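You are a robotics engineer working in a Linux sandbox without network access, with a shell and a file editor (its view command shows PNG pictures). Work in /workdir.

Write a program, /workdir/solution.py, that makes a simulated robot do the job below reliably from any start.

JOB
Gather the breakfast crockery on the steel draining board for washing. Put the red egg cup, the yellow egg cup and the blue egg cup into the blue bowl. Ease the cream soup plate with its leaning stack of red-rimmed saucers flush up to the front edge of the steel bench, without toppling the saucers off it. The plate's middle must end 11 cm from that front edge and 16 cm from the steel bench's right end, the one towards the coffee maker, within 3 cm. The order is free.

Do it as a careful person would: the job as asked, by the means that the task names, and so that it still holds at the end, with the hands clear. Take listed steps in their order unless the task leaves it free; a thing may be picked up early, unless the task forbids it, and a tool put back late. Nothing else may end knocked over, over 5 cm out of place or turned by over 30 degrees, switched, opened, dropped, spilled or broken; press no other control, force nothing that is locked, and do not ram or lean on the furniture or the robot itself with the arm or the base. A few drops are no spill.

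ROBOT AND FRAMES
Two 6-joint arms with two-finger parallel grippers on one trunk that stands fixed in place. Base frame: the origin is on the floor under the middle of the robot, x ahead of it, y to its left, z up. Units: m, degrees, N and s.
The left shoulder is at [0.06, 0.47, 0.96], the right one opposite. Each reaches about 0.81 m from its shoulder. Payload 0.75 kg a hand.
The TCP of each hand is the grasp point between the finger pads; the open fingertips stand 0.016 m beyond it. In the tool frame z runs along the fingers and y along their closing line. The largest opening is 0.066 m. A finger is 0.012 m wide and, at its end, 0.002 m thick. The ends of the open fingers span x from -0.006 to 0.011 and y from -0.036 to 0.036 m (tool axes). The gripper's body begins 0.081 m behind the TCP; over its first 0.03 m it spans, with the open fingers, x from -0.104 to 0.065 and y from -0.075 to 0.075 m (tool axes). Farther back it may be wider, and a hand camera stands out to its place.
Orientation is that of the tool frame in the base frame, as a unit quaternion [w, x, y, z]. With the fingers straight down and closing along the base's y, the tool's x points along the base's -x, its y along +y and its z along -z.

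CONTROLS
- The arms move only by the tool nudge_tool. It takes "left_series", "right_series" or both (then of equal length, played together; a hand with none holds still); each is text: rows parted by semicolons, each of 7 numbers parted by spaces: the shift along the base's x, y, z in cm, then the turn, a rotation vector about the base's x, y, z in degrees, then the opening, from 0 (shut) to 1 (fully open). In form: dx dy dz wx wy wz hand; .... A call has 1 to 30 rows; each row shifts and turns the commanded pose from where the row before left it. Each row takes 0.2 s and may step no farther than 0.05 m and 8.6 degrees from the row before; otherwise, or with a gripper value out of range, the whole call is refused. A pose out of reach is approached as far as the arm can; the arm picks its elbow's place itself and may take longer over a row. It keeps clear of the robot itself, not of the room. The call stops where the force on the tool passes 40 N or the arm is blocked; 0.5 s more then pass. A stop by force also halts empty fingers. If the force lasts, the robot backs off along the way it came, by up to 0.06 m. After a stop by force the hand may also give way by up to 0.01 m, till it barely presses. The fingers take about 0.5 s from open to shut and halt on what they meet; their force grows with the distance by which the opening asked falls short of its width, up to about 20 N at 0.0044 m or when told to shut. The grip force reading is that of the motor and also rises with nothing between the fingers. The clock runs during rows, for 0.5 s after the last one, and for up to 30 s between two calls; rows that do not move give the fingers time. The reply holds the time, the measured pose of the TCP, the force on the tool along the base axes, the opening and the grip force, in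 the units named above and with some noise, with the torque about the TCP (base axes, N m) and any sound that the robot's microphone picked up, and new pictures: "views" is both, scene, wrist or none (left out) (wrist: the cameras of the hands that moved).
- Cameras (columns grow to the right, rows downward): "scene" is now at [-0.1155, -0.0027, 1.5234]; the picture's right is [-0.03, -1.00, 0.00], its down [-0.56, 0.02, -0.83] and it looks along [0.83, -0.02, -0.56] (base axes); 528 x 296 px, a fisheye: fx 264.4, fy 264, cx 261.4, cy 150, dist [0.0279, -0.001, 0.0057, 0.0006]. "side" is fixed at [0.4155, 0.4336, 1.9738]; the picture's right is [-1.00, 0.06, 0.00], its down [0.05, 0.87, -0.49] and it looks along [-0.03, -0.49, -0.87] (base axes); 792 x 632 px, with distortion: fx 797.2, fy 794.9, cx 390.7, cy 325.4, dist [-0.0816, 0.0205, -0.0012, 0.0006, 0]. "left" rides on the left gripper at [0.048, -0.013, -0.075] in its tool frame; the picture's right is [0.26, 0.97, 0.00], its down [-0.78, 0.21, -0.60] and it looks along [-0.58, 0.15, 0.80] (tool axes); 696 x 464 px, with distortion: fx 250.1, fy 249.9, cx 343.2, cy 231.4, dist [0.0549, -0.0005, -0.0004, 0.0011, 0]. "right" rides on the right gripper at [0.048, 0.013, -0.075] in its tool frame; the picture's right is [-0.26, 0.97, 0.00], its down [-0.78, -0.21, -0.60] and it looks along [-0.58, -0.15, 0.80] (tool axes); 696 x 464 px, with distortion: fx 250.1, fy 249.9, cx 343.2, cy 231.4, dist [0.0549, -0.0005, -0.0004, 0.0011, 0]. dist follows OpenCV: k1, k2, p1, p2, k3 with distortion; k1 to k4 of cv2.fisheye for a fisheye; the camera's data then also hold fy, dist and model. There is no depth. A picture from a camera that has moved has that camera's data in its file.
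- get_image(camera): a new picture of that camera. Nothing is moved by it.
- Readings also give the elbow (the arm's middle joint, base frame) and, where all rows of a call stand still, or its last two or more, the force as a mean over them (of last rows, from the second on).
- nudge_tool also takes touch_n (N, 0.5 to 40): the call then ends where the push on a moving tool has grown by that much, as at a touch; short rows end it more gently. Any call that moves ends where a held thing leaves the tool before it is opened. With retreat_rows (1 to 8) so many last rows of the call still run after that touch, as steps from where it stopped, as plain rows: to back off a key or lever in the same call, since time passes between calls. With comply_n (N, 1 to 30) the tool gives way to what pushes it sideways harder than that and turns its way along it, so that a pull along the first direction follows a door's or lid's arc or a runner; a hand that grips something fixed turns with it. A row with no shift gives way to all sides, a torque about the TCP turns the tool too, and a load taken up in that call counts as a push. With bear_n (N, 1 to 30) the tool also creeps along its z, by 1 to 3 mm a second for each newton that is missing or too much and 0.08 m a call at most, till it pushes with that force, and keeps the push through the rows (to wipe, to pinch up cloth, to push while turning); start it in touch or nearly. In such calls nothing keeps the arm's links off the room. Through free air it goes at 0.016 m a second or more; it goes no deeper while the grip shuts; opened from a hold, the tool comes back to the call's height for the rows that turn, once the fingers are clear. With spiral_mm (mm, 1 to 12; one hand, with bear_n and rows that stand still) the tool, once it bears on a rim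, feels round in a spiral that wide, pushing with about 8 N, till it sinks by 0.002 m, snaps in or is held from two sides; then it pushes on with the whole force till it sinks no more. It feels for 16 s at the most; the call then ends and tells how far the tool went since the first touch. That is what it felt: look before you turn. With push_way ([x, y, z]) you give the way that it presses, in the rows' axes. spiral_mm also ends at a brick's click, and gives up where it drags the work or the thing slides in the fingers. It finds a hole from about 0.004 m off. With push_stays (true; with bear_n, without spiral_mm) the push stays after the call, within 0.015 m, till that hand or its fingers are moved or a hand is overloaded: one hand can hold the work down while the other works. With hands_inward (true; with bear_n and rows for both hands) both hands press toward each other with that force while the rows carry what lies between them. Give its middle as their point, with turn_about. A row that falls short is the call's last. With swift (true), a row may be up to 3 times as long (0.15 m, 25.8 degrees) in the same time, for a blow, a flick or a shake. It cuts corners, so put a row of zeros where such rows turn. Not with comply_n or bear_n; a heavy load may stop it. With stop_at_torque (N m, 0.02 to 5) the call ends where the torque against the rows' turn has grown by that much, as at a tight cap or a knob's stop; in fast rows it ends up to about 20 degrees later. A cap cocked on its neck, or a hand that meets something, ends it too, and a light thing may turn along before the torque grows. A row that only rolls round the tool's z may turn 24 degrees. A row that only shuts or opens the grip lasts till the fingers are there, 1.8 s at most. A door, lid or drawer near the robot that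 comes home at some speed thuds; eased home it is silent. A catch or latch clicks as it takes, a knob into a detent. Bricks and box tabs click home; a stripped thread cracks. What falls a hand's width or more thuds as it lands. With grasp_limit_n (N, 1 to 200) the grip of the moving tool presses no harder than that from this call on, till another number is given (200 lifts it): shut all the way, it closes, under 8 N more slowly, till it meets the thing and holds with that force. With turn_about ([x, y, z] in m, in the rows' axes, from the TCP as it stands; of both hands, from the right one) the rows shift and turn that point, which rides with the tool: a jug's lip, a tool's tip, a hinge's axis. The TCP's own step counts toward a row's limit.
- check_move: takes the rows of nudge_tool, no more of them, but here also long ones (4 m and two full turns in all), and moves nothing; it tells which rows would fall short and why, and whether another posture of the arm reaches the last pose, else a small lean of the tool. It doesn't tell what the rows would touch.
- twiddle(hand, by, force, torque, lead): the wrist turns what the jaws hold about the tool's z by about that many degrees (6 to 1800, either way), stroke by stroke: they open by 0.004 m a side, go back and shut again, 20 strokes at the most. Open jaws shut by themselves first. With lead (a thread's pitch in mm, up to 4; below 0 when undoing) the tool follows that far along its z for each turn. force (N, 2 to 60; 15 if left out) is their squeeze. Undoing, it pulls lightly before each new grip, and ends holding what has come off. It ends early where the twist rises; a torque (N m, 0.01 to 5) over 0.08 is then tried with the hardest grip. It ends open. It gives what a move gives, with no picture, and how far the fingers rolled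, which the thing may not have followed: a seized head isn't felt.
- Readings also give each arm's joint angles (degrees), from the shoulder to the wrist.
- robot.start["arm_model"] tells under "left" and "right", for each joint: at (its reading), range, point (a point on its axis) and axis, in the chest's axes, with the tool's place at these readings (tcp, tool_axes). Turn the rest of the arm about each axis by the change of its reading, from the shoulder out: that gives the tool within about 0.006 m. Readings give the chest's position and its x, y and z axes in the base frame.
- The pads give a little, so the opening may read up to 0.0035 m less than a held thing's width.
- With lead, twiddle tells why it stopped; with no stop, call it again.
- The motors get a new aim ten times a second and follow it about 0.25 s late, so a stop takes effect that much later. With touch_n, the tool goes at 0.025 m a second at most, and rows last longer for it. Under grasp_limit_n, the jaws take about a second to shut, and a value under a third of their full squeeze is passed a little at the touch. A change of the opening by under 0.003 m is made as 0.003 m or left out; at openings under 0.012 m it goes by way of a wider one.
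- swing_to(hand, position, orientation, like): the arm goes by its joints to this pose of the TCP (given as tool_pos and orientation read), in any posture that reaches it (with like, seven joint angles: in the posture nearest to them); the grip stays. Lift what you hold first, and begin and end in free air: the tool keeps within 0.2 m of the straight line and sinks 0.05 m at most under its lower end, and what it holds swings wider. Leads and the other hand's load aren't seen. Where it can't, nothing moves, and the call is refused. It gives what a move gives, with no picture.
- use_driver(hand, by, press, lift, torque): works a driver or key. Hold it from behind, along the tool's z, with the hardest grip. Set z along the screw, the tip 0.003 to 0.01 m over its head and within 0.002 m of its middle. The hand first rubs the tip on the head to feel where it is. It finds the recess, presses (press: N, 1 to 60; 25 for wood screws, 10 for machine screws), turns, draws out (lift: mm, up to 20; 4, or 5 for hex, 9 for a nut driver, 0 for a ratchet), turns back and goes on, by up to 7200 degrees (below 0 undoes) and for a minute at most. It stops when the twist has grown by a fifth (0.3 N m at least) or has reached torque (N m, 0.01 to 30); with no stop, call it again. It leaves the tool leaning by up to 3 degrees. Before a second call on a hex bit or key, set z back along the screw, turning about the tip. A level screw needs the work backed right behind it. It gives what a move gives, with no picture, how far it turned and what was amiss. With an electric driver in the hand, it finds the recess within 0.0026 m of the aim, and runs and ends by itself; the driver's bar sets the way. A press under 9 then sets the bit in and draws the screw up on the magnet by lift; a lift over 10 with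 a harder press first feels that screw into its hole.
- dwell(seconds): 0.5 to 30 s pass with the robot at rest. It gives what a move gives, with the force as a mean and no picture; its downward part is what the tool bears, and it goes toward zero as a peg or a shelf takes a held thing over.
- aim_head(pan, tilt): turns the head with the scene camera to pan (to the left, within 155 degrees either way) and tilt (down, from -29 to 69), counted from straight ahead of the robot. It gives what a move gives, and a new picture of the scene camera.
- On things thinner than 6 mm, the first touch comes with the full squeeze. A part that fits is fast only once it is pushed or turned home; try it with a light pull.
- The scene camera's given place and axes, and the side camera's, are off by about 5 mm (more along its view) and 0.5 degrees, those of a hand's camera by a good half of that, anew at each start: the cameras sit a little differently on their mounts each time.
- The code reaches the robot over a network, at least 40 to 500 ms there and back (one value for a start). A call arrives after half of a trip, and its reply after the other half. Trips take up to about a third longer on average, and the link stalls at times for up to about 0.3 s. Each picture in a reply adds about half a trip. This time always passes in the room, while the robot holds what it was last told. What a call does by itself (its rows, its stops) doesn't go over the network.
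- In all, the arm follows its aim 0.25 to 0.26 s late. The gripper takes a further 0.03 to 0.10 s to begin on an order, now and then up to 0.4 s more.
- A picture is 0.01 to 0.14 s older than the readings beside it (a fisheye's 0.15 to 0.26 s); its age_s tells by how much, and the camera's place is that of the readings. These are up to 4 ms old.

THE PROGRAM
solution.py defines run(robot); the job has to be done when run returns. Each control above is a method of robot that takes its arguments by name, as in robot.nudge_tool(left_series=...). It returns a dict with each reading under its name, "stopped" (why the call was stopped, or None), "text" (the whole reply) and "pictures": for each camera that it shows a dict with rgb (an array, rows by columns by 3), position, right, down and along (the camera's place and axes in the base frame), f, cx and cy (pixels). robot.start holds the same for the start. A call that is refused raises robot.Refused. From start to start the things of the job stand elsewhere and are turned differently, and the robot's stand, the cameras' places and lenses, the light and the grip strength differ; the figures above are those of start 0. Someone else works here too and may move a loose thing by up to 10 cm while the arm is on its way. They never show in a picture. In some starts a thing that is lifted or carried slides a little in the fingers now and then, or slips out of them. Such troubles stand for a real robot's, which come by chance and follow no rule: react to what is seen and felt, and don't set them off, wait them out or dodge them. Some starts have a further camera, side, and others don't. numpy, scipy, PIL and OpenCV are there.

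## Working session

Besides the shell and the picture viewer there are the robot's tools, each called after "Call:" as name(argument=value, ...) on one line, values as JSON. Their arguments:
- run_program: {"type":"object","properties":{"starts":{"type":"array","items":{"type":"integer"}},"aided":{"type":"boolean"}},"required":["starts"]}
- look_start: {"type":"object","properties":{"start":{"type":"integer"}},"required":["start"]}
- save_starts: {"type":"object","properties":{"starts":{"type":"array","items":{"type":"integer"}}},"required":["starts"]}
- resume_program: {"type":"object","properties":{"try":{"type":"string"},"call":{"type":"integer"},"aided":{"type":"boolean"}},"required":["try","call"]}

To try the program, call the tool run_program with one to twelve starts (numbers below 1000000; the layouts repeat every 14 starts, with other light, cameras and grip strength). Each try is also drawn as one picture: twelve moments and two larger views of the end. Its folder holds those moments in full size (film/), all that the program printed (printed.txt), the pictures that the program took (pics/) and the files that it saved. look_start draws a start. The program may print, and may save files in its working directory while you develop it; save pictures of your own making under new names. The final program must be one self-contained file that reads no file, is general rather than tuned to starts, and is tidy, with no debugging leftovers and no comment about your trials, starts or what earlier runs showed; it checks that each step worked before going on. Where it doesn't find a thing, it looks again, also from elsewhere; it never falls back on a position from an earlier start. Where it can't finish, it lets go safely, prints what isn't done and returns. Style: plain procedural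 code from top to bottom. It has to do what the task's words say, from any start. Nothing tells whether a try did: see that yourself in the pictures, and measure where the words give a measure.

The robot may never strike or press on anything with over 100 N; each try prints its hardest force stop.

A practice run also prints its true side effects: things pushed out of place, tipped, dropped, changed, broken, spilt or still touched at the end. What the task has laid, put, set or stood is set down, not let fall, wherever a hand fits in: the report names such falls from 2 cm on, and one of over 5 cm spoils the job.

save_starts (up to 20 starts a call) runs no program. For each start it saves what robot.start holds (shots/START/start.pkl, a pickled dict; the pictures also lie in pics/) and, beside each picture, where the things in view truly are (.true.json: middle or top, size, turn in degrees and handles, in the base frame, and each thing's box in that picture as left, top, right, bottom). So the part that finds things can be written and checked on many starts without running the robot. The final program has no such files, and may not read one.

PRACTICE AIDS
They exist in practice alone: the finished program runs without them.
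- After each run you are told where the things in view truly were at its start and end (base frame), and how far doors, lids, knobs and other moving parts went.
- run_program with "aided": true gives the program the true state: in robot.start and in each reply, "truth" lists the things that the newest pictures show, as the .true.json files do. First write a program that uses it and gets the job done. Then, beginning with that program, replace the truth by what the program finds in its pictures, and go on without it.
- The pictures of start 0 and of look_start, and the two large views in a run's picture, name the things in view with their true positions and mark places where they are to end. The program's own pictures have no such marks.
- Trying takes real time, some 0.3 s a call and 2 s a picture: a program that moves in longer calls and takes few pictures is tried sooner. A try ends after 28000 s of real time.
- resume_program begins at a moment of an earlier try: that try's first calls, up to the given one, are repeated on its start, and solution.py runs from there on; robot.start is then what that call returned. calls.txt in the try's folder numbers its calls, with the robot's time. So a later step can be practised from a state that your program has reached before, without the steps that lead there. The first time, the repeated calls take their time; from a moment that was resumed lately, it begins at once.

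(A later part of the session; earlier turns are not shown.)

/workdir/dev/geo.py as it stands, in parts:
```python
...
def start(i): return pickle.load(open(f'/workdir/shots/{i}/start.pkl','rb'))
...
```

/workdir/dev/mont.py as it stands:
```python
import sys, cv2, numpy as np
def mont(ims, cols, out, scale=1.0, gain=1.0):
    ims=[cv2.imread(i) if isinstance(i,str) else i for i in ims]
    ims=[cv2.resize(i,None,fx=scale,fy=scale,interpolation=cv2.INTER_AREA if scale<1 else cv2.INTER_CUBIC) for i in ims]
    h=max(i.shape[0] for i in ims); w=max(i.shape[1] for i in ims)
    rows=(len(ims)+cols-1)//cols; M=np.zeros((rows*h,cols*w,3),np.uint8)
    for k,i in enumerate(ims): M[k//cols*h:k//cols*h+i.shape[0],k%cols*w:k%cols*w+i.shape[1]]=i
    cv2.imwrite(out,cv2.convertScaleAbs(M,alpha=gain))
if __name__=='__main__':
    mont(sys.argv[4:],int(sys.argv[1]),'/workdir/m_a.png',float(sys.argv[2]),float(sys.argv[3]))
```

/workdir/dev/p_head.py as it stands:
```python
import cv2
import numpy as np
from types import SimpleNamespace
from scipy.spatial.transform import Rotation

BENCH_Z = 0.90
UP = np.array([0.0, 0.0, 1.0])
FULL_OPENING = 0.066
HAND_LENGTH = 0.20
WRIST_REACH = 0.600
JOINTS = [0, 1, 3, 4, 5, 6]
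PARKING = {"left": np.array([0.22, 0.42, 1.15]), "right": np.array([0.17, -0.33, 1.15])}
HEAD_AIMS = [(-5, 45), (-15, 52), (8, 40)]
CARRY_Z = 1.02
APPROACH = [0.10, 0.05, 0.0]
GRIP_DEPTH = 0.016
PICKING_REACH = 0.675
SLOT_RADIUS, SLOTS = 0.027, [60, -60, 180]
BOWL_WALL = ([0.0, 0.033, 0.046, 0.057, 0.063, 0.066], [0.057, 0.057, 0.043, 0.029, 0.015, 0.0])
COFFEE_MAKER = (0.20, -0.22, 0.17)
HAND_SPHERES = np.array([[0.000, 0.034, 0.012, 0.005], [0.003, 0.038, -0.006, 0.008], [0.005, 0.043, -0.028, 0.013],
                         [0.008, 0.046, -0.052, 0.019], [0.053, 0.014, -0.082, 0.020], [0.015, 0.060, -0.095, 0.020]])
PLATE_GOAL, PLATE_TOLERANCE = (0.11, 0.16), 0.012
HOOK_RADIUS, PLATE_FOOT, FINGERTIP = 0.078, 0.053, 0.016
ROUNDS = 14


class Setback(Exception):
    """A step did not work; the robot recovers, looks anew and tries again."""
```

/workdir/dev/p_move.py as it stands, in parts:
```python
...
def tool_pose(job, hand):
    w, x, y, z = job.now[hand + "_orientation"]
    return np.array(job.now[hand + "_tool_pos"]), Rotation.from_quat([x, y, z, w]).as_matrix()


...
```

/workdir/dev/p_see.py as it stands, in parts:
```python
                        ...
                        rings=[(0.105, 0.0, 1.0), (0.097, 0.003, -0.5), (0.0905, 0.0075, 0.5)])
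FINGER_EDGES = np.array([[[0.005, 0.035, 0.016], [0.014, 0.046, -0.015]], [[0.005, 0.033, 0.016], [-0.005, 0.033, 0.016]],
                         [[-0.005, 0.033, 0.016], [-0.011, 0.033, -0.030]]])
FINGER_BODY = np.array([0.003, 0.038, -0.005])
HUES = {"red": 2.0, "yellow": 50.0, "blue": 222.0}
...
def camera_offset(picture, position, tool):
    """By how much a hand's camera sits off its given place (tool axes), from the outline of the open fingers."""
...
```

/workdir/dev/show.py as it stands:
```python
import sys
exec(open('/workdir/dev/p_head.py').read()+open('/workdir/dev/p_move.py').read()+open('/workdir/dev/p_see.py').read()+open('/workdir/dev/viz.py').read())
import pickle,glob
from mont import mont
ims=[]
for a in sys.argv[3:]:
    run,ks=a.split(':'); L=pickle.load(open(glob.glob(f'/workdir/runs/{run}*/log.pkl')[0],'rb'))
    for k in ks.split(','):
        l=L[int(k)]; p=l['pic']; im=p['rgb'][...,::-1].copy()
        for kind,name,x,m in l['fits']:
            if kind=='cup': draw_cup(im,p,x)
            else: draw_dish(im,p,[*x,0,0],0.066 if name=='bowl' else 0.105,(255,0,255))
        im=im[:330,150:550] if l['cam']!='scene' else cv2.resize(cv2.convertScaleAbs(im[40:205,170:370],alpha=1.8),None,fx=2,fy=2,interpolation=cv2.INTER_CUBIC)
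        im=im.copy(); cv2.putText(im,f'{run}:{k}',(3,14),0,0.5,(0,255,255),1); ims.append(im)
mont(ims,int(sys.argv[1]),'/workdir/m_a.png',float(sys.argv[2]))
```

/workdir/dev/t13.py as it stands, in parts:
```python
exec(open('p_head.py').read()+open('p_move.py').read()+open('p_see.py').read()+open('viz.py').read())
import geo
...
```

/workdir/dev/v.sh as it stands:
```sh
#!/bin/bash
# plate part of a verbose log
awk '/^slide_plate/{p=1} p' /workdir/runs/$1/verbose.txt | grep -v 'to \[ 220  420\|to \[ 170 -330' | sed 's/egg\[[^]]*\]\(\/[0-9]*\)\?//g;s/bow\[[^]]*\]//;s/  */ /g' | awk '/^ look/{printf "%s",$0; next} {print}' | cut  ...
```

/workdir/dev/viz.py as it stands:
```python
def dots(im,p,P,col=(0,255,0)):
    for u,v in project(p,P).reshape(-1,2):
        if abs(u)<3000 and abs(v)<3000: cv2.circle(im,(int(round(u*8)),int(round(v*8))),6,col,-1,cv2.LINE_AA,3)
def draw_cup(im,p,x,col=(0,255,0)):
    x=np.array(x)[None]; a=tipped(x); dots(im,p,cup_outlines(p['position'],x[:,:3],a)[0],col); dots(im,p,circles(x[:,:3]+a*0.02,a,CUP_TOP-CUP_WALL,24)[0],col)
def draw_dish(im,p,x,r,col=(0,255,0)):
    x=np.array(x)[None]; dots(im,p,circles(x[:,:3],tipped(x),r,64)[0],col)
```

```bash
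cd /workdir/dev; python - <<'E'
import re
s=open('p_see.py').read()
a=s.index('FINGER_EDGES = '); b=s.index('FINGER_BODY')
s=s[:a]+'''FINGER_EDGES = np.array([[[0.0058, 0.0358, 0.016], [0.013, 0.046, -0.015]],
                         [[0.0058, 0.033, 0.016], [-0.004, 0.033, 0.016]],
                         [[-0.004, 0.033, 0.016], [-0.0161, 0.0356, -0.030]]])
'''+s[b:]
open('p_see.py','w').write(s)
E
cat > t14.py <<'E'
exec(open('p_head.py').read()+open('p_move.py').read()+open('p_see.py').read()+open('viz.py').read())
import geo,pickle,glob
from mont import mont
np.set_printoptions(precision=1,suppress=True,linewidth=160)
ims=[]
for run,st in (('008_start0',0),('007_start3',3),('005_start4',4)):
    L=pickle.load(open(f'../runs/{run}/log.pkl','rb')); S=geo.start(st)
    for h in ('left','right'):
        V=[(S['pictures'][h],S)]+[(l['pic'],l['now']) for l in L if l['cam']==h and 'now' in l and l['now'][h+'_grip_width']>0.064]
        print(run,h,len(V)); comp=None
        for p,now in V[:8]:
            pos,R=tool_pose(SimpleNamespace(now=now),h)
            o,m=camera_offset(p,pos,R)
            comp=p['rgb'] if comp is None else np.maximum(comp,p['rgb'])
            o2,m2=camera_offset(dict(p,rgb=comp),pos,R)
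            print('  ',o*1000,'%.2f'%m,'|',o2*1000,'%.2f'%m2, now[h+'_grip_width'], (p['position']-pos)@R*1000)
        if len(V)>2: ims.append(comp[110:400,130:570,::-1].copy())
mont(ims,3,'/workdir/m_a.png',1)
E
python t14.py
```

```text
008_start0 left 15
   [-1.1 -0.9 -1.6] 0.52 | [-1.1 -0.9 -1.6] 0.52 0.066 [ 48.2 -12.8 -72.3]
   [-1.5 -1.1 -0.9] 0.66 | [-1.6 -1.1 -1. ] 0.66 0.066 [ 48.9 -12.6 -73.1]
   [-2.3 -0.5 -1. ] 0.56 | [-2.1 -0.6 -1. ] 0.73 0.066 [ 49.4 -13.1 -72.9]
   [-2.  -0.9 -1.2] 0.53 | [-2.  -1.  -0.5] 0.76 0.066 [ 49.2 -12.7 -73. ]
   [-2.4 -0.9 -0.3] 0.68 | [-2.5 -0.9 -0.3] 0.88 0.066 [ 49.5 -12.7 -72.9]
   [ 1.9 -3.8 -5.6] 0.44 | [-1.  -0.7  0.8] 0.88 0.066 [ 48.2 -12.8 -73.9]
   [  5.3  -7.6 -12.9] 0.45 | [-3.1 -0.9 -1. ] 0.89 0.066 [ 50.  -12.8 -72.2]
   [  9.6 -12.3 -19.4] 0.49 | [-2.2 -1.2 -0.3] 0.86 0.066 [ 49.1 -12.5 -73. ]
008_start0 right 9
   [ 0.3 -3.  -4.6] 0.67 | [ 0.3 -3.  -4.6] 0.67 0.066 [ 50.6  12.7 -74.7]
   [ 2.7 -4.5 -9. ] 0.58 | [ 1.1 -3.7 -4.9] 0.67 0.066 [ 49.7  13.4 -74.4]
   [ 0.9 -3.9 -4. ] 0.59 | [ 0.8 -3.9 -3.9] 0.68 0.066 [ 50.1  13.4 -75.5]
   [-3.7 -1.9  5.5] 0.64 | [ 0.9 -4.1 -4.2] 0.69 0.066 [ 49.9  13.7 -74.9]
   [ 0.6 -4.  -3.6] 0.64 | [ 0.8 -4.2 -4. ] 0.69 0.066 [ 50.   13.7 -75.1]
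   [ 0.6 -4.  -4.1] 0.74 | [ 0.6 -4.  -3.7] 0.83 0.066 [ 50.   13.7 -75.3]
   [ 2.1 -2.2 -7.5] 0.65 | [ 0.8 -3.5 -3.9] 0.85 0.0658 [ 50.   13.2 -75.1]
   [ 3.3 -2.1 -8.3] 0.64 | [ 1.3 -4.2 -3.4] 0.86 0.066 [ 49.6  13.7 -75.6]
007_start3 left 45
   [-2.8 -0.6  0.6] 0.54 | [-2.8 -0.6  0.6] 0.54 0.066 [ 48.4 -12.9 -73.3]
   [-2.1 -0.2 -1. ] 0.60 | [-2.4 -0.4  0.3] 0.63 0.066 [ 48.1 -13.2 -73.2]
   [-3.2 -1.   0.8] 0.54 | [-3.2 -1.   0.6] 0.66 0.066 [ 48.9 -12.7 -73.2]
   [-3.  -1.   0.8] 0.51 | [-3.  -1.   0.8] 0.67 0.066 [ 48.6 -12.8 -73.4]
   [-2.  -0.2 -0. ] 0.61 | [-2.  -0.2 -0.1] 0.73 0.066 [ 47.8 -12.9 -72.6]
   [-3.5 -1.   0.5] 0.65 | [-3.4 -1.2  0. ] 0.76 0.066 [ 49.1 -12.6 -72.7]
   [-2.9 -0.7  1.2] 0.57 | [-2.9 -0.8  1.2] 0.78 0.066 [ 48.6 -12.8 -73.7]
   [-3.5 -0.8  1.4] 0.80 | [-3.4 -0.8  0.9] 0.86 0.066 [ 49.  -12.9 -73.5]
007_start3 right 1
   [-10.2  -2.5   5.5] 0.78 | [-10.2  -2.5   5.5] 0.78 0.066 [ 49.2  11.9 -74.9]
005_start4 left 7
   [-2.9  0.8 -0.2] 0.67 | [-2.9  0.8 -0.2] 0.67 0.0659 [ 48.4 -12.9 -72.5]
   [-4.4  0.5  0. ] 0.86 | [-4.4  0.5  0.2] 0.89 0.0659 [ 50.  -12.5 -73.5]
   [-3.8  0.7 -0. ] 0.76 | [-3.8  0.7 -0.1] 0.93 0.0659 [ 49.4 -12.8 -72.8]
   [-3.4  0.6  0. ] 0.81 | [-3.5  0.7  0.5] 0.94 0.0659 [ 48.9 -12.7 -73.3]
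   [-4.   1.  -0.7] 0.63 | [-4.1  0.9 -0.3] 0.95 0.0659 [ 49.6 -12.8 -72.5]
   [-3.9  0.8  0.6] 0.80 | [-3.7  0.7  0.4] 0.95 0.0659 [ 49.3 -12.8 -73.2]
   [-3.7  0.7  1.1] 0.79 | [-3.5  0.7  0.6] 0.96 0.0659 [ 49.2 -12.8 -73.5]
005_start4 right 3
   [-2.3 -1.6  2.3] 0.81 | [-2.3 -1.6  2.3] 0.81 0.0659 [ 49.5  14.2 -74.6]
   [-0.3 -2.8 -2.4] 0.74 | [-2.1 -2.   2.2] 0.83 0.0659 [ 49.1  14.5 -74.7]
   [-2.4 -2.3  3. ] 0.65 | [-2.4 -2.4  2.8] 0.86 0.0659 [ 49.6  15.  -75.1]
```

```bash
cd /workdir/dev; ./v.sh 009_start0 | head -120; python - <<'E'
import json,glob
for i in range(14):
    f=sorted(glob.glob(f'/workdir/shots/{i}/pics/*scene*.true.json'))[0]
    T=json.load(open(f)); T=T if isinstance(T,list) else T.get('things',T)
    if i==0: 
        for t in T: print({k:v for k,v in t.items() if k!='box'})
    print(i,[(t['name'][:6],[round(x,3) for x in t.get('centre',t.get('top'))],t.get('tilt')) for t in T if 'sauc' in t['name'] or 'plate' in t['name']])
E
```

```text
slide_plate
 r t174 to [ 506 -159 1030] tilt15 err [ -1 -1 -14] F25 w66.0 
 r t175 to [ 506 -159 1030] tilt15 err [ 2 1 -7] F9 w66.0 
 look 3 right sou[ 600 -150 920] dish plate [ 598 -150 931] 1.27 err [-2 0 -9]
 r t181 to [ 517 -147 977] tilt15 err [-1 -3 -3] F9 w0.0 
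 look 4 right sou[ 600 -150 920] dish plate [ 600 -154 931] 0.76 err [ 0 -4 -9]
 r t184 to [ 518 -151 950] tilt15 err [ 1 -2 -1] F14 w0.0 
 look 5 right sou[ 600 -150 920] dish plate [ 601 -156 932] 0.68 err [ 1 -6 -8]
 look 6 right sou[ 600 -150 920] hooked lean -2.1 [ 600 -156 934] mark 0.67 tip r77.6 z0.2 [ 522 -152 934]
 look 7 right sou[ 600 -150 920] hooked lean -0.3 [ 601 -156 932] mark 0.69 tip r77.1 z0.9 [ 524 -154 933]
 look 8 right sou[ 595 -150 920] hooked lean -0.1 [ 597 -156 932] mark 0.71 tip r73.2 z-2.2 [ 524 -155 930]
 look 9 right sou[ 595 -150 920] hooked lean -0.2 [ 597 -156 932] mark 0.71 tip r72.6 z-2.5 [ 524 -155 930]
 look 10 right sou[ 595 -150 920] hooked lean 0.1 [ 597 -156 932] mark 0.71 tip r71.8 z-3.0 [ 525 -154 929]
 look 11 right sou[ 592 -150 920] hooked lean -0.2 [ 594 -156 933] mark 0.72 tip r68.7 z-5.4 [ 525 -155 927]
 look 12 right sou[ 588 -150 920] hooked lean -0.1 [ 590 -156 933] mark 0.74 tip r65.8 z-8.1 [ 524 -155 925]
 look 13 right sou[ 588 -150 920] hooked lean -0.1 [ 590 -156 933] mark 0.75 tip r64.9 z-8.5 [ 525 -155 924]
 look 14 right sou[ 588 -150 920] hooked lean -0.1 [ 590 -156 933] mark 0.74 tip r64.2 z-9.1 [ 526 -155 924]
 look 15 right sou[ 587 -150 920] hooked lean -0.2 [ 589 -155 933] mark 0.75 tip r63.0 z-9.6 [ 526 -154 923]
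 look 16 right sou[ 587 -150 920] hooked lean -0.3 [ 589 -156 933] mark 0.74 tip r62.3 z-10.4 [ 527 -154 922]
 look 17 right sou[ 587 -150 920] hooked lean -0.2 [ 589 -156 933] mark 0.75 tip r61.2 z-11.3 [ 528 -153 922]
 look 18 right sou[ 587 -150 920] hooked lean 0.0 [ 589 -156 933] mark 0.75 tip r61.1 z-11.3 [ 528 -153 921]
 look 19 right sou[ 587 -150 920] hooked lean -0.2 [ 589 -156 933] mark 0.77 tip r60.0 z-11.9 [ 529 -153 921]
 look 20 right sou[ 587 -150 920] hooked lean -0.1 [ 589 -156 933] mark 0.77 tip r59.4 z-12.3 [ 530 -153 921]
 !! the fingertips do not get down into the plate
 r t207 to [ 504 -168 1020] tilt17 err [ -9 1 -20] F9 w0.0 
 r t208 to [ 504 -168 1020] tilt17 err [-2 3 0] F9 w0.0 
 look 21 scene sou[ 587 -150 920] scene False [ 347 -308] {'plate': [599, -155], 'bowl': [570, 70]} ['yellow', 'blue']
 look 22 scene sou[ 587 -150 920] scene False [ 352 -312] {'plate': [600, -156], 'bowl': [570, 70]} ['yellow', 'blue']
 look 23 scene sou[ 587 -150 920] scene False [ 343 -304] {'plate': [598, -154], 'bowl': [570, 70]} ['yellow', 'blue']
slide_plate
 r t226 to [ 492 -158 1030] tilt15 err [ -4 -2 -12] F22 w66.0 
 r t227 to [ 492 -158 1030] tilt15 err [ 3 2 -1] F25 w66.0 
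 look 24 right sou[ 587 -150 920] dish plate [ 584 -150 932] 1.31 err [-3 0 -8]
 r t232 to [ 503 -146 977] tilt15 err [ 1 0 -2] F8 w0.0 
 look 25 right sou[ 587 -150 920] dish plate [ 586 -154 931] 0.79 err [-1 -4 -9]
 r t235 to [ 504 -150 950] tilt15 err [ 2 -1 -2] F13 w0.0 
 look 26 right sou[ 587 -150 920] dish plate [ 588 -156 932] 0.67 err [ 1 -6 -8]
 look 27 right sou[ 587 -150 920] hooked lean -2.3 [ 586 -156 934] mark 0.67 tip r75.8 z-0.7 [ 511 -149 933]
 look 28 right sou[ 587 -150 920] hooked lean 0.0 [ 588 -156 932] mark 0.67 tip r76.2 z0.5 [ 512 -150 932]
 look 29 right sou[ 586 -150 920] hooked lean -0.1 [ 588 -156 932] mark 0.68 tip r74.8 z-1.0 [ 513 -151 931]
 look 30 right sou[ 586 -150 920] hooked lean 0.0 [ 587 -156 932] mark 0.69 tip r74.0 z-1.2 [ 514 -151 931]
 look 31 right sou[ 586 -150 920] hooked lean 0.0 [ 587 -156 932] mark 0.69 tip r74.0 z-1.3 [ 514 -151 931]
 look 32 right sou[ 586 -150 920] hooked lean -0.0 [ 587 -156 932] mark 0.69 tip r73.5 z-2.0 [ 514 -151 930]
 look 33 right sou[ 580 -149 920] hooked lean -0.0 [ 582 -155 932] mark 0.72 tip r68.2 z-4.4 [ 514 -151 928]
 look 34 right sou[ 580 -149 920] hooked lean -0.0 [ 582 -155 932] mark 0.72 tip r67.8 z-6.0 [ 514 -151 926]
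 look 35 right sou[ 580 -148 920] hooked lean 0.0 [ 581 -155 932] mark 0.72 tip r67.2 z-6.5 [ 514 -151 926]
 look 36 right sou[ 573 -148 920] hooked lean 0.1 [ 575 -154 933] mark 0.77 tip r61.2 z-11.3 [ 514 -152 921]
 look 37 right sou[ 573 -148 920] hooked lean -0.1 [ 575 -154 933] mark 0.78 tip r60.9 z-11.4 [ 514 -151 921]
 look 38 right sou[ 573 -148 920] hooked lean -0.1 [ 575 -154 933] mark 0.77 tip r60.6 z-11.3 [ 514 -151 921]
 look 39 right sou[ 573 -148 920] hooked lean 0.2 [ 575 -154 933] mark 0.75 tip r60.2 z-12.1 [ 515 -150 920]
 look 40 right sou[ 573 -148 920] hooked lean 0.3 [ 575 -154 933] mark 0.75 tip r59.6 z-12.5 [ 516 -150 920]
 look 41 right sou[ 572 -148 920] hooked lean 0.1 [ 575 -154 932] mark 0.74 tip r58.8 z-12.8 [ 516 -150 920]
 !! the fingertips do not get down into the plate
 r t259 to [ 491 -166 1020] tilt17 err [ -4 2 -14] F10 w0.0 
 r t260 to [ 491 -166 1020] tilt17 err [-2 3 0] F9 w0.0 
 look 42 scene sou[ 572 -148 920] scene False [ 347 -308] {'plate': [585, -153], 'bowl': [570, 70]} ['yellow', 'blue']
 look 43 scene sou[ 572 -148 920] scene False [ 347 -310] {'plate': [585, -155], 'bowl': [572, 70]} ['yellow', 'blue']
 look 44 scene sou[ 572 -148 920] scene False [ 347 -306] {'plate': [585, -152], 'bowl': [572, 70]} ['yellow', 'blue']
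slide_plate
 r t277 to [ 478 -158 1030] tilt15 err [ -2 -2 -10] F20 w65.8 
 r t278 to [ 478 -158 1030] tilt15 err [ 2 2 -1] F15 w65.8 
 look 45 right sou[ 572 -148 920] dish plate [ 570 -148 931] 1.30 err [-2 0 -9]
 r t284 to [ 488 -146 977] tilt15 err [ 1 0 -1] F8 w0.0 
 look 46 right sou[ 572 -148 920] dish plate [ 572 -152 931] 0.81 err [ 0 -4 -9]
 r t287 to [ 490 -150 950] tilt15 err [ 0 -1 -1] F10 w0.0 
 look 47 right sou[ 572 -148 920] dish plate [ 573 -154 932] 0.66 err [ 1 -6 -8]
 look 48 right sou[ 572 -148 920] hooked lean -2.2 [ 572 -154 933] mark 0.65 tip r77.8 z0.6 [ 494 -149 934]
 look 49 right sou[ 572 -148 920] hooked lean -0.2 [ 573 -155 932] mark 0.67 tip r77.6 z1.2 [ 496 -150 933]
 look 50 right sou[ 572 -148 920] hooked lean -0.1 [ 573 -154 931] mark 0.67 tip r76.7 z0.9 [ 497 -150 932]
 look 51 right sou[ 570 -147 920] hooked lean -0.3 [ 571 -153 932] mark 0.67 tip r73.3 z-1.6 [ 498 -151 931]
 look 52 right sou[ 570 -147 920] hooked lean -0.1 [ 571 -153 932] mark 0.69 tip r73.1 z-2.0 [ 498 -151 930]
 look 53 right sou[ 570 -147 920] hooked lean -0.2 [ 571 -153 932] mark 0.68 tip r73.1 z-2.5 [ 498 -150 930]
 look 54 right sou[ 568 -146 920] hooked lean -0.1 [ 570 -153 932] mark 0.70 tip r70.9 z-4.2 [ 499 -150 928]
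 look 55 right sou[ 568 -146 920] hooked lean -0.0 [ 569 -153 932] mark 0.70 tip r70.1 z-4.8 [ 499 -150 928]
 look 56 right sou[ 555 -146 920] hooked lean 4.5 [ 561 -152 935] mark 0.40 tip r63.8 z-15.0 [ 497 -151 920]
 r t302 to [ 463 -149 937] tilt16 err [ 1 -1 4] F22 w0.0 
 look 57 right sou[ 539 -146 920] hooked lean -0.0 [ 540 -152 932] mark 0.68 tip r71.8 z-7.3 [ 468 -148 925]
 r t304 to [ 434 -148 937] tilt16 err [ 2 -1 6] F22 w0.0 
 look 58 right sou[ 529 -148 930]/11 hooked lean 11.1 [ 536 -159 930] mark 0.60 tip r96.4 z-2.8 [ 440 -148 927]
 r t307 to [ 406 -147 940] tilt16 err [1 0 5] F19 w0.0 
 look 59 right sou[ 507 -147 930]/11 hooked lean 10.2 [ 511 -158 931] mark 0.62 tip r100.5 z-1.2 [ 412 -145 930]
 !! the fingertips slid out of the plate
 r t309 to [ 391 -162 1020] tilt17 err [-3 4 -2] F9 w0.0 
 look 60 scene sou[ 505 -144 920] scene False [ 347 -308] {'plate': [516, -150], 'bowl': [571, 71]} ['yellow', 'blue']
 look 61 scene sou[ 505 -144 920] scene False [ 352 -314] {'plate': [516, -151], 'bowl': [569, 69]} ['yellow', 'blue']
 look 62 scene sou[ 505 -144 920] scene False [ 347 -306] {'plate': [515, -148], 'bowl': [569, 69]} ['yellow', 'blue']
slide_plate
 r t325 to [ 409 -156 1030] tilt15 err [-3 0 -7] F16 w66.0 
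 look 63 right sou[ 505 -144 920] dish plate [ 502 -146 930] 1.22 err [ -3 -2 -10]
 r t331 to [ 420 -145 976] tilt15 err [-1 -1 -2] F8 w0.0 
 look 64 right sou[ 505 -144 920] dish plate [ 504 -150 930] 0.79 err [ -1 -6 -10]
 r t334 to [ 422 -149 950] tilt15 err [-2 -2 -2] F8 w0.0 
 look 65 right sou[ 505 -144 920] dish plate [ 505 -151 931] 0.63 err [ 0 -7 -9]
 look 66 right sou[ 505 -144 920] hooked lean -2.4 [ 504 -152 933] mark 0.64 tip r79.9 z-1.5 [ 424 -149 932]
 look 67 right sou[ 505 -144 920] hooked lean -0.2 [ 505 -151 931] mark 0.64 tip r79.8 z0.1 [ 425 -149 931]
 look 68 right sou[ 505 -144 920] hooked lean 0.1 [ 506 -152 931] mark 0.64 tip r79.6 z-0.7 [ 426 -149 930]
 look 69 right sou[ 503 -143 920] hooked lean -0.1 [ 504 -151 932] mark 0.65 tip r77.7 z-2.8 [ 426 -149 929]
 look 70 right sou[ 502 -143 920] hooked lean -0.0 [ 503 -150 932] mark 0.67 tip r76.0 z-4.1 [ 427 -149 928]
 look 71 right sou[ 502 -143 920] hooked lean 0.1 [ 503 -150 932] mark 0.69 tip r75.0 z-4.4 [ 428 -150 927]
 look 72 right sou[ 502 -143 920] hooked lean -0.0 [ 503 -150 931] mark 0.69 tip r74.0 z-4.9 [ 429 -150 926]
 look 73 right sou[ 502 -143 920] hooked lean 0.0 [ 503 -150 932] mark 0.70 tip r73.3 z-5.8 [ 430 -150 926]
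 look 74 right sou[ 501 -143 920] hooked lean 0.1 [ 503 -150 932] mark 0.72 tip r71.9 z-6.8 [ 431 -150 925]
 look 75 right sou[ 491 -143 920] hooked lean 2.4 [ 495 -150 933] mark 0.51 tip r65.6 z-13.6 [ 430 -151 919]
 look 76 right sou[ 491 -143 920] hooked lean 0.2 [ 493 -150 932] mark 0.75 tip r62.7 z-13.4 [ 430 -151 919]
 look 77 right sou[ 491 -143 920] hooked lean 0.2 [ 493 -150 932] mark 0.76 tip r62.2 z-13.9 [ 431 -151 919]
 look 78 right sou[ 491 -143 920] hooked lean -0.0 [ 493 -150 933] mark 0.76 tip r61.7 z-15.0 [ 431 -151 918]
 look 79 right sou[ 491 -143 920] hooked lean 0.0 [ 493 -150 933] mark 0.77 tip r61.4 z-15.1 [ 432 -151 917]
 look 80 right sou[ 491 -143 920] hooked lean -0.0 [ 493 -150 933] mark 0.76 tip r59.9 z-15.4 [ 433 -151 917]
 !! the fingertips do not get down into the plate
 r t358 to [ 409 -170 1020] tilt17 err [ -8 1 -17] F9 w0.0 
 r t359 to [ 409 -170 1020] tilt17 err [-3 2 0] F7 w0.0 
 look 81 scene sou[ 487 -144 920] scene False [ 347 -308] {'plate': [497, -149], 'bowl': [568, 70]} ['yellow', 'blue']
 look 82 scene sou[ 487 -144 920] scene False [ 347 -310] {'plate': [498, -150], 'bowl': [570, 69]} ['yellow', 'blue']
 look 83 scene sou[ 487 -144 920] scene False [ 347 -306] {'plate': [497, -148], 'bowl': [570, 69]} ['yellow', 'blue']
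slide_plate
 r t374 to [ 391 -155 1030] tilt15 err [ 0 -1 -5] F14 w66.0 
 look 84 right sou[ 487 -144 920] dish plate [ 484 -146 930] 1.25 err [ -3 -2 -10]
 r t380 to [ 402 -144 976] tilt15 err [-2 -3 -3] F8 w0.0 
 look 85 right sou[ 487 -144 920] dish plate [ 486 -150 930] 0.75 err [ -1 -6 -10]
 r t382 to [ 404 -148 950] tilt15 err [-1 -1 -2] F7 w0.0 
{'name': 'egg cup', 'centre': [0.399, -0.258, 0.92], 'size': [0.046, 0.046, 0.04], 'yaw': -163.0, 'tilt': 0, 'foot_top_z': [0.9, 0.94]}
{'name': 'bowl', 'centre': [0.56, 0.074, 0.932], 'size': [0.14, 0.133, 0.063], 'yaw': 163.0, 'tilt': 0, 'foot_top_z': [0.9, 0.963]}
{'name': 'egg cup', 'centre': [0.41, 0.062, 0.92], 'size': [0.046, 0.046, 0.04], 'yaw': 26.0, 'tilt': 0, 'foot_top_z': [0.9, 0.94]}
{'name': 'egg cup', 'centre': [0.445, -0.05, 0.92], 'size': [0.046, 0.046, 0.04], 'yaw': -105.0, 'tilt': 0, 'foot_top_z': [0.9, 0.94]}
{'name': 'soup plate', 'centre': [0.6, -0.15, 0.92], 'size': [0.194, 0.194, 0.04], 'yaw': -90.0, 'tilt': 0, 'foot_top_z': [0.9, 0.94]}
{'name': 'steel draining board', 'top': [0.55, -0.08, 0.9], 'size': [0.36, 0.34], 'yaw': -90.0}
{'name': 'coffee maker switch', 'centre': [0.524, -0.386, 1.01], 'moves': 'turns', 'axis': [0.72, 0.69, 0.0], 'pivot': [0.524, -0.386, 1.01], 'now': -0.0, 'shut_open': [0.0, 24.0]}
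{'name': 'saucer', 'centre': [0.605, -0.161, 0.925], 'size': [0.122, 0.122, 0.015], 'yaw': -90.0, 'tilt': 2, 'foot_top_z': [0.914, 0.935]}
{'name': 'saucer', 'centre': [0.6, -0.156, 0.916], 'size': [0.122, 0.122, 0.015], 'yaw': -90.0, 'tilt': 0, 'foot_top_z': [0.909, 0.924]}
{'name': 'small jar', 'centre': [0.43, -0.378, 0.851], 'size': [0.052, 0.052, 0.078], 'yaw': -90.0, 'tilt': 0, 'foot_top_z': [0.812, 0.89]}
0 [('soup p', [0.6, -0.15, 0.92], 0), ('saucer', [0.605, -0.161, 0.925], 2), ('saucer', [0.6, -0.156, 0.916], 0)]
1 [('soup p', [0.55, -0.15, 0.92], 0), ('saucer', [0.555, -0.161, 0.925], 2), ('saucer', [0.55, -0.156, 0.916], 0)]
2 [('soup p', [0.5, -0.15, 0.92], 0), ('saucer', [0.505, -0.161, 0.925], 2), ('saucer', [0.5, -0.156, 0.916], 0)]
3 [('soup p', [0.5, -0.1, 0.92], 0), ('saucer', [0.505, -0.111, 0.925], 2), ('saucer', [0.5, -0.106, 0.916], 0)]
4 [('soup p', [0.6, -0.15, 0.92], 0), ('saucer', [0.605, -0.161, 0.925], 2), ('saucer', [0.6, -0.156, 0.916], 0)]
5 [('soup p', [0.6, -0.15, 0.92], 0), ('saucer', [0.605, -0.161, 0.925], 2), ('saucer', [0.6, -0.156, 0.916], 0)]
6 [('soup p', [0.6, -0.2, 0.92], 0), ('saucer', [0.605, -0.211, 0.925], 2), ('saucer', [0.6, -0.206, 0.916], 0)]
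7 [('soup p', [0.55, -0.1, 0.92], 0), ('saucer', [0.555, -0.111, 0.925], 2), ('saucer', [0.55, -0.106, 0.916], 0)]
8 [('soup p', [0.5, -0.1, 0.92], 0), ('saucer', [0.505, -0.111, 0.925], 2), ('saucer', [0.5, -0.106, 0.916], 0)]
9 [('soup p', [0.55, -0.05, 0.92], 0), ('saucer', [0.555, -0.061, 0.925], 2), ('saucer', [0.55, -0.056, 0.916], 0)]
10 [('soup p', [0.55, -0.15, 0.92], 0), ('saucer', [0.555, -0.161, 0.925], 2), ('saucer', [0.55, -0.156, 0.916], 0)]
11 [('soup p', [0.55, -0.15, 0.92], 0), ('saucer', [0.555, -0.161, 0.925], 2), ('saucer', [0.55, -0.156, 0.916], 0)]
12 [('soup p', [0.55, -0.15, 0.92], 0), ('saucer', [0.555, -0.161, 0.925], 2), ('saucer', [0.55, -0.156, 0.916], 0)]
13 [('soup p', [0.55, -0.1, 0.92], 0), ('saucer', [0.555, -0.111, 0.925], 2), ('saucer', [0.55, -0.106, 0.916], 0)]
```

```bash
cd /workdir/dev; python - <<'E'
import pickle,numpy as np
np.set_printoptions(precision=0,suppress=True)
L=pickle.load(open('../runs/009_start0/log.pkl','rb'))
for k,l in enumerate(L):
    P=[t for t in l['truth'] if t['name']=='soup plate']
    if not P or k%3: continue
    print(k,np.array(P[0]['centre'])*1000,P[0]['yaw'],P[0]['tilt'],[(list(map(int,np.round((np.array(t['centre'])-P[0]['centre'])*1000))),t['tilt']) for t in l['truth'] if t['name']=='saucer'])
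E
python show.py 3 1.2 009:4,7,20,41,56,58
```

```text
0 [ 600. -150.  920.] -90.0 0 []
3 [ 600. -150.  920.] -90.0 0 [([5, -11, 5], 2), ([0, -6, -4], 0)]
6 [ 600. -150.  920.] -90.0 0 [([0, -6, -3], 0), ([5, -11, 5], 2)]
9 [ 595. -150.  920.] -90.0 0 [([1, -6, -4], 0), ([5, -11, 5], 2)]
12 [ 588. -150.  920.] -89.0 0 [([0, -6, -4], 0), ([5, -11, 5], 2)]
15 [ 587. -150.  920.] -89.0 0 [([0, -6, -3], 0), ([5, -11, 5], 2)]
18 [ 587. -150.  920.] -89.0 0 [([0, -11, 0], 5), ([4, -15, 8], 7)]
21 [ 587. -150.  920.] -89.0 0 []
24 [ 587. -150.  920.] -89.0 0 [([7, -16, 6], 4), ([2, -11, -2], 3)]
27 [ 587. -150.  920.] -89.0 0 [([2, -11, -2], 3), ([7, -16, 6], 4)]
30 [ 586. -150.  920.] -89.0 0 [([3, -11, -2], 3), ([7, -16, 6], 4)]
33 [ 580. -149.  920.] -87.0 0 [([3, -11, -2], 2), ([8, -15, 6], 4)]
36 [ 573. -148.  920.] -85.0 0 [([3, -11, -2], 3), ([8, -15, 7], 5)]
39 [ 573. -148.  920.] -85.0 0 [([3, -12, 0], 6), ([6, -17, 8], 7)]
42 [ 572. -148.  920.] -85.0 0 []
45 [ 572. -148.  920.] -85.0 0 [([9, -16, 7], 5), ([5, -12, -2], 3)]
48 [ 572. -148.  920.] -85.0 0 [([5, -12, -2], 3), ([9, -16, 7], 5)]
51 [ 570. -147.  920.] -84.0 0 [([5, -12, -2], 3), ([9, -16, 7], 5)]
54 [ 568. -146.  920.] -83.0 0 [([5, -12, -2], 3), ([9, -16, 7], 5)]
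57 [ 539. -146.  920.] -67.0 0 [([3, -3, -4], 0), ([7, -5, 5], 2)]
60 [ 505. -144.  920.] -67.0 0 [([6, -6, 4], 1)]
63 [ 505. -144.  920.] -67.0 0 [([6, -6, 4], 1), ([3, -4, -4], 0)]
66 [ 505. -144.  920.] -67.0 0 [([3, -4, -4], 0), ([6, -6, 4], 1)]
69 [ 503. -143.  920.] -65.0 0 [([4, -4, -4], 0), ([6, -6, 4], 1)]
72 [ 502. -143.  920.] -64.0 0 [([3, -3, -4], 0), ([6, -5, 4], 1)]
75 [ 491. -143.  920.] -62.0 0 [([5, 0, -3], 0), ([7, -2, 4], 1)]
78 [ 491. -143.  920.] -62.0 0 [([6, 1, -3], 1), ([8, -1, 5], 2)]
81 [ 487. -144.  920.] -62.0 0 [([9, 0, 5], 2), ([8, 1, -3], 1)]
84 [ 487. -144.  920.] -62.0 0 [([9, 0, 5], 2), ([8, 1, -3], 1)]
87 [ 487. -144.  920.] -62.0 0 [([9, 0, 5], 2), ([8, 1, -3], 1)]
90 [ 487. -144.  920.] -62.0 0 [([9, 0, 5], 2), ([7, 1, -3], 1)]
93 [ 484. -145.  920.] -65.0 0 [([9, -1, 5], 2), ([7, 1, -3], 1)]
96 [ 474. -146.  920.] -66.0 0 [([8, -2, 5], 2), ([7, 0, -3], 1)]
99 [ 432. -148.  920.] -72.0 0 [([8, -2, 5], 2), ([7, 0, -3], 1)]
102 [ 432. -148.  920.] -72.0 0 [([8, -2, 5], 2), ([7, 0, -3], 1)]
105 [ 432. -148.  920.] -72.0 0 [([8, -2, 5], 2), ([7, 0, -3], 1)]
108 [ 432. -148.  920.] -72.0 0 [([7, -2, 4], 1), ([5, 0, -3], 1)]
111 [ 432. -147.  922.] -72.0 2 [([7, -2, 4], 3), ([6, -1, -3], 2)]
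114 [ 446. -141.  920.] -72.0 0 [([6, -3, 4], 1), ([4, 0, -3], 0)]
```

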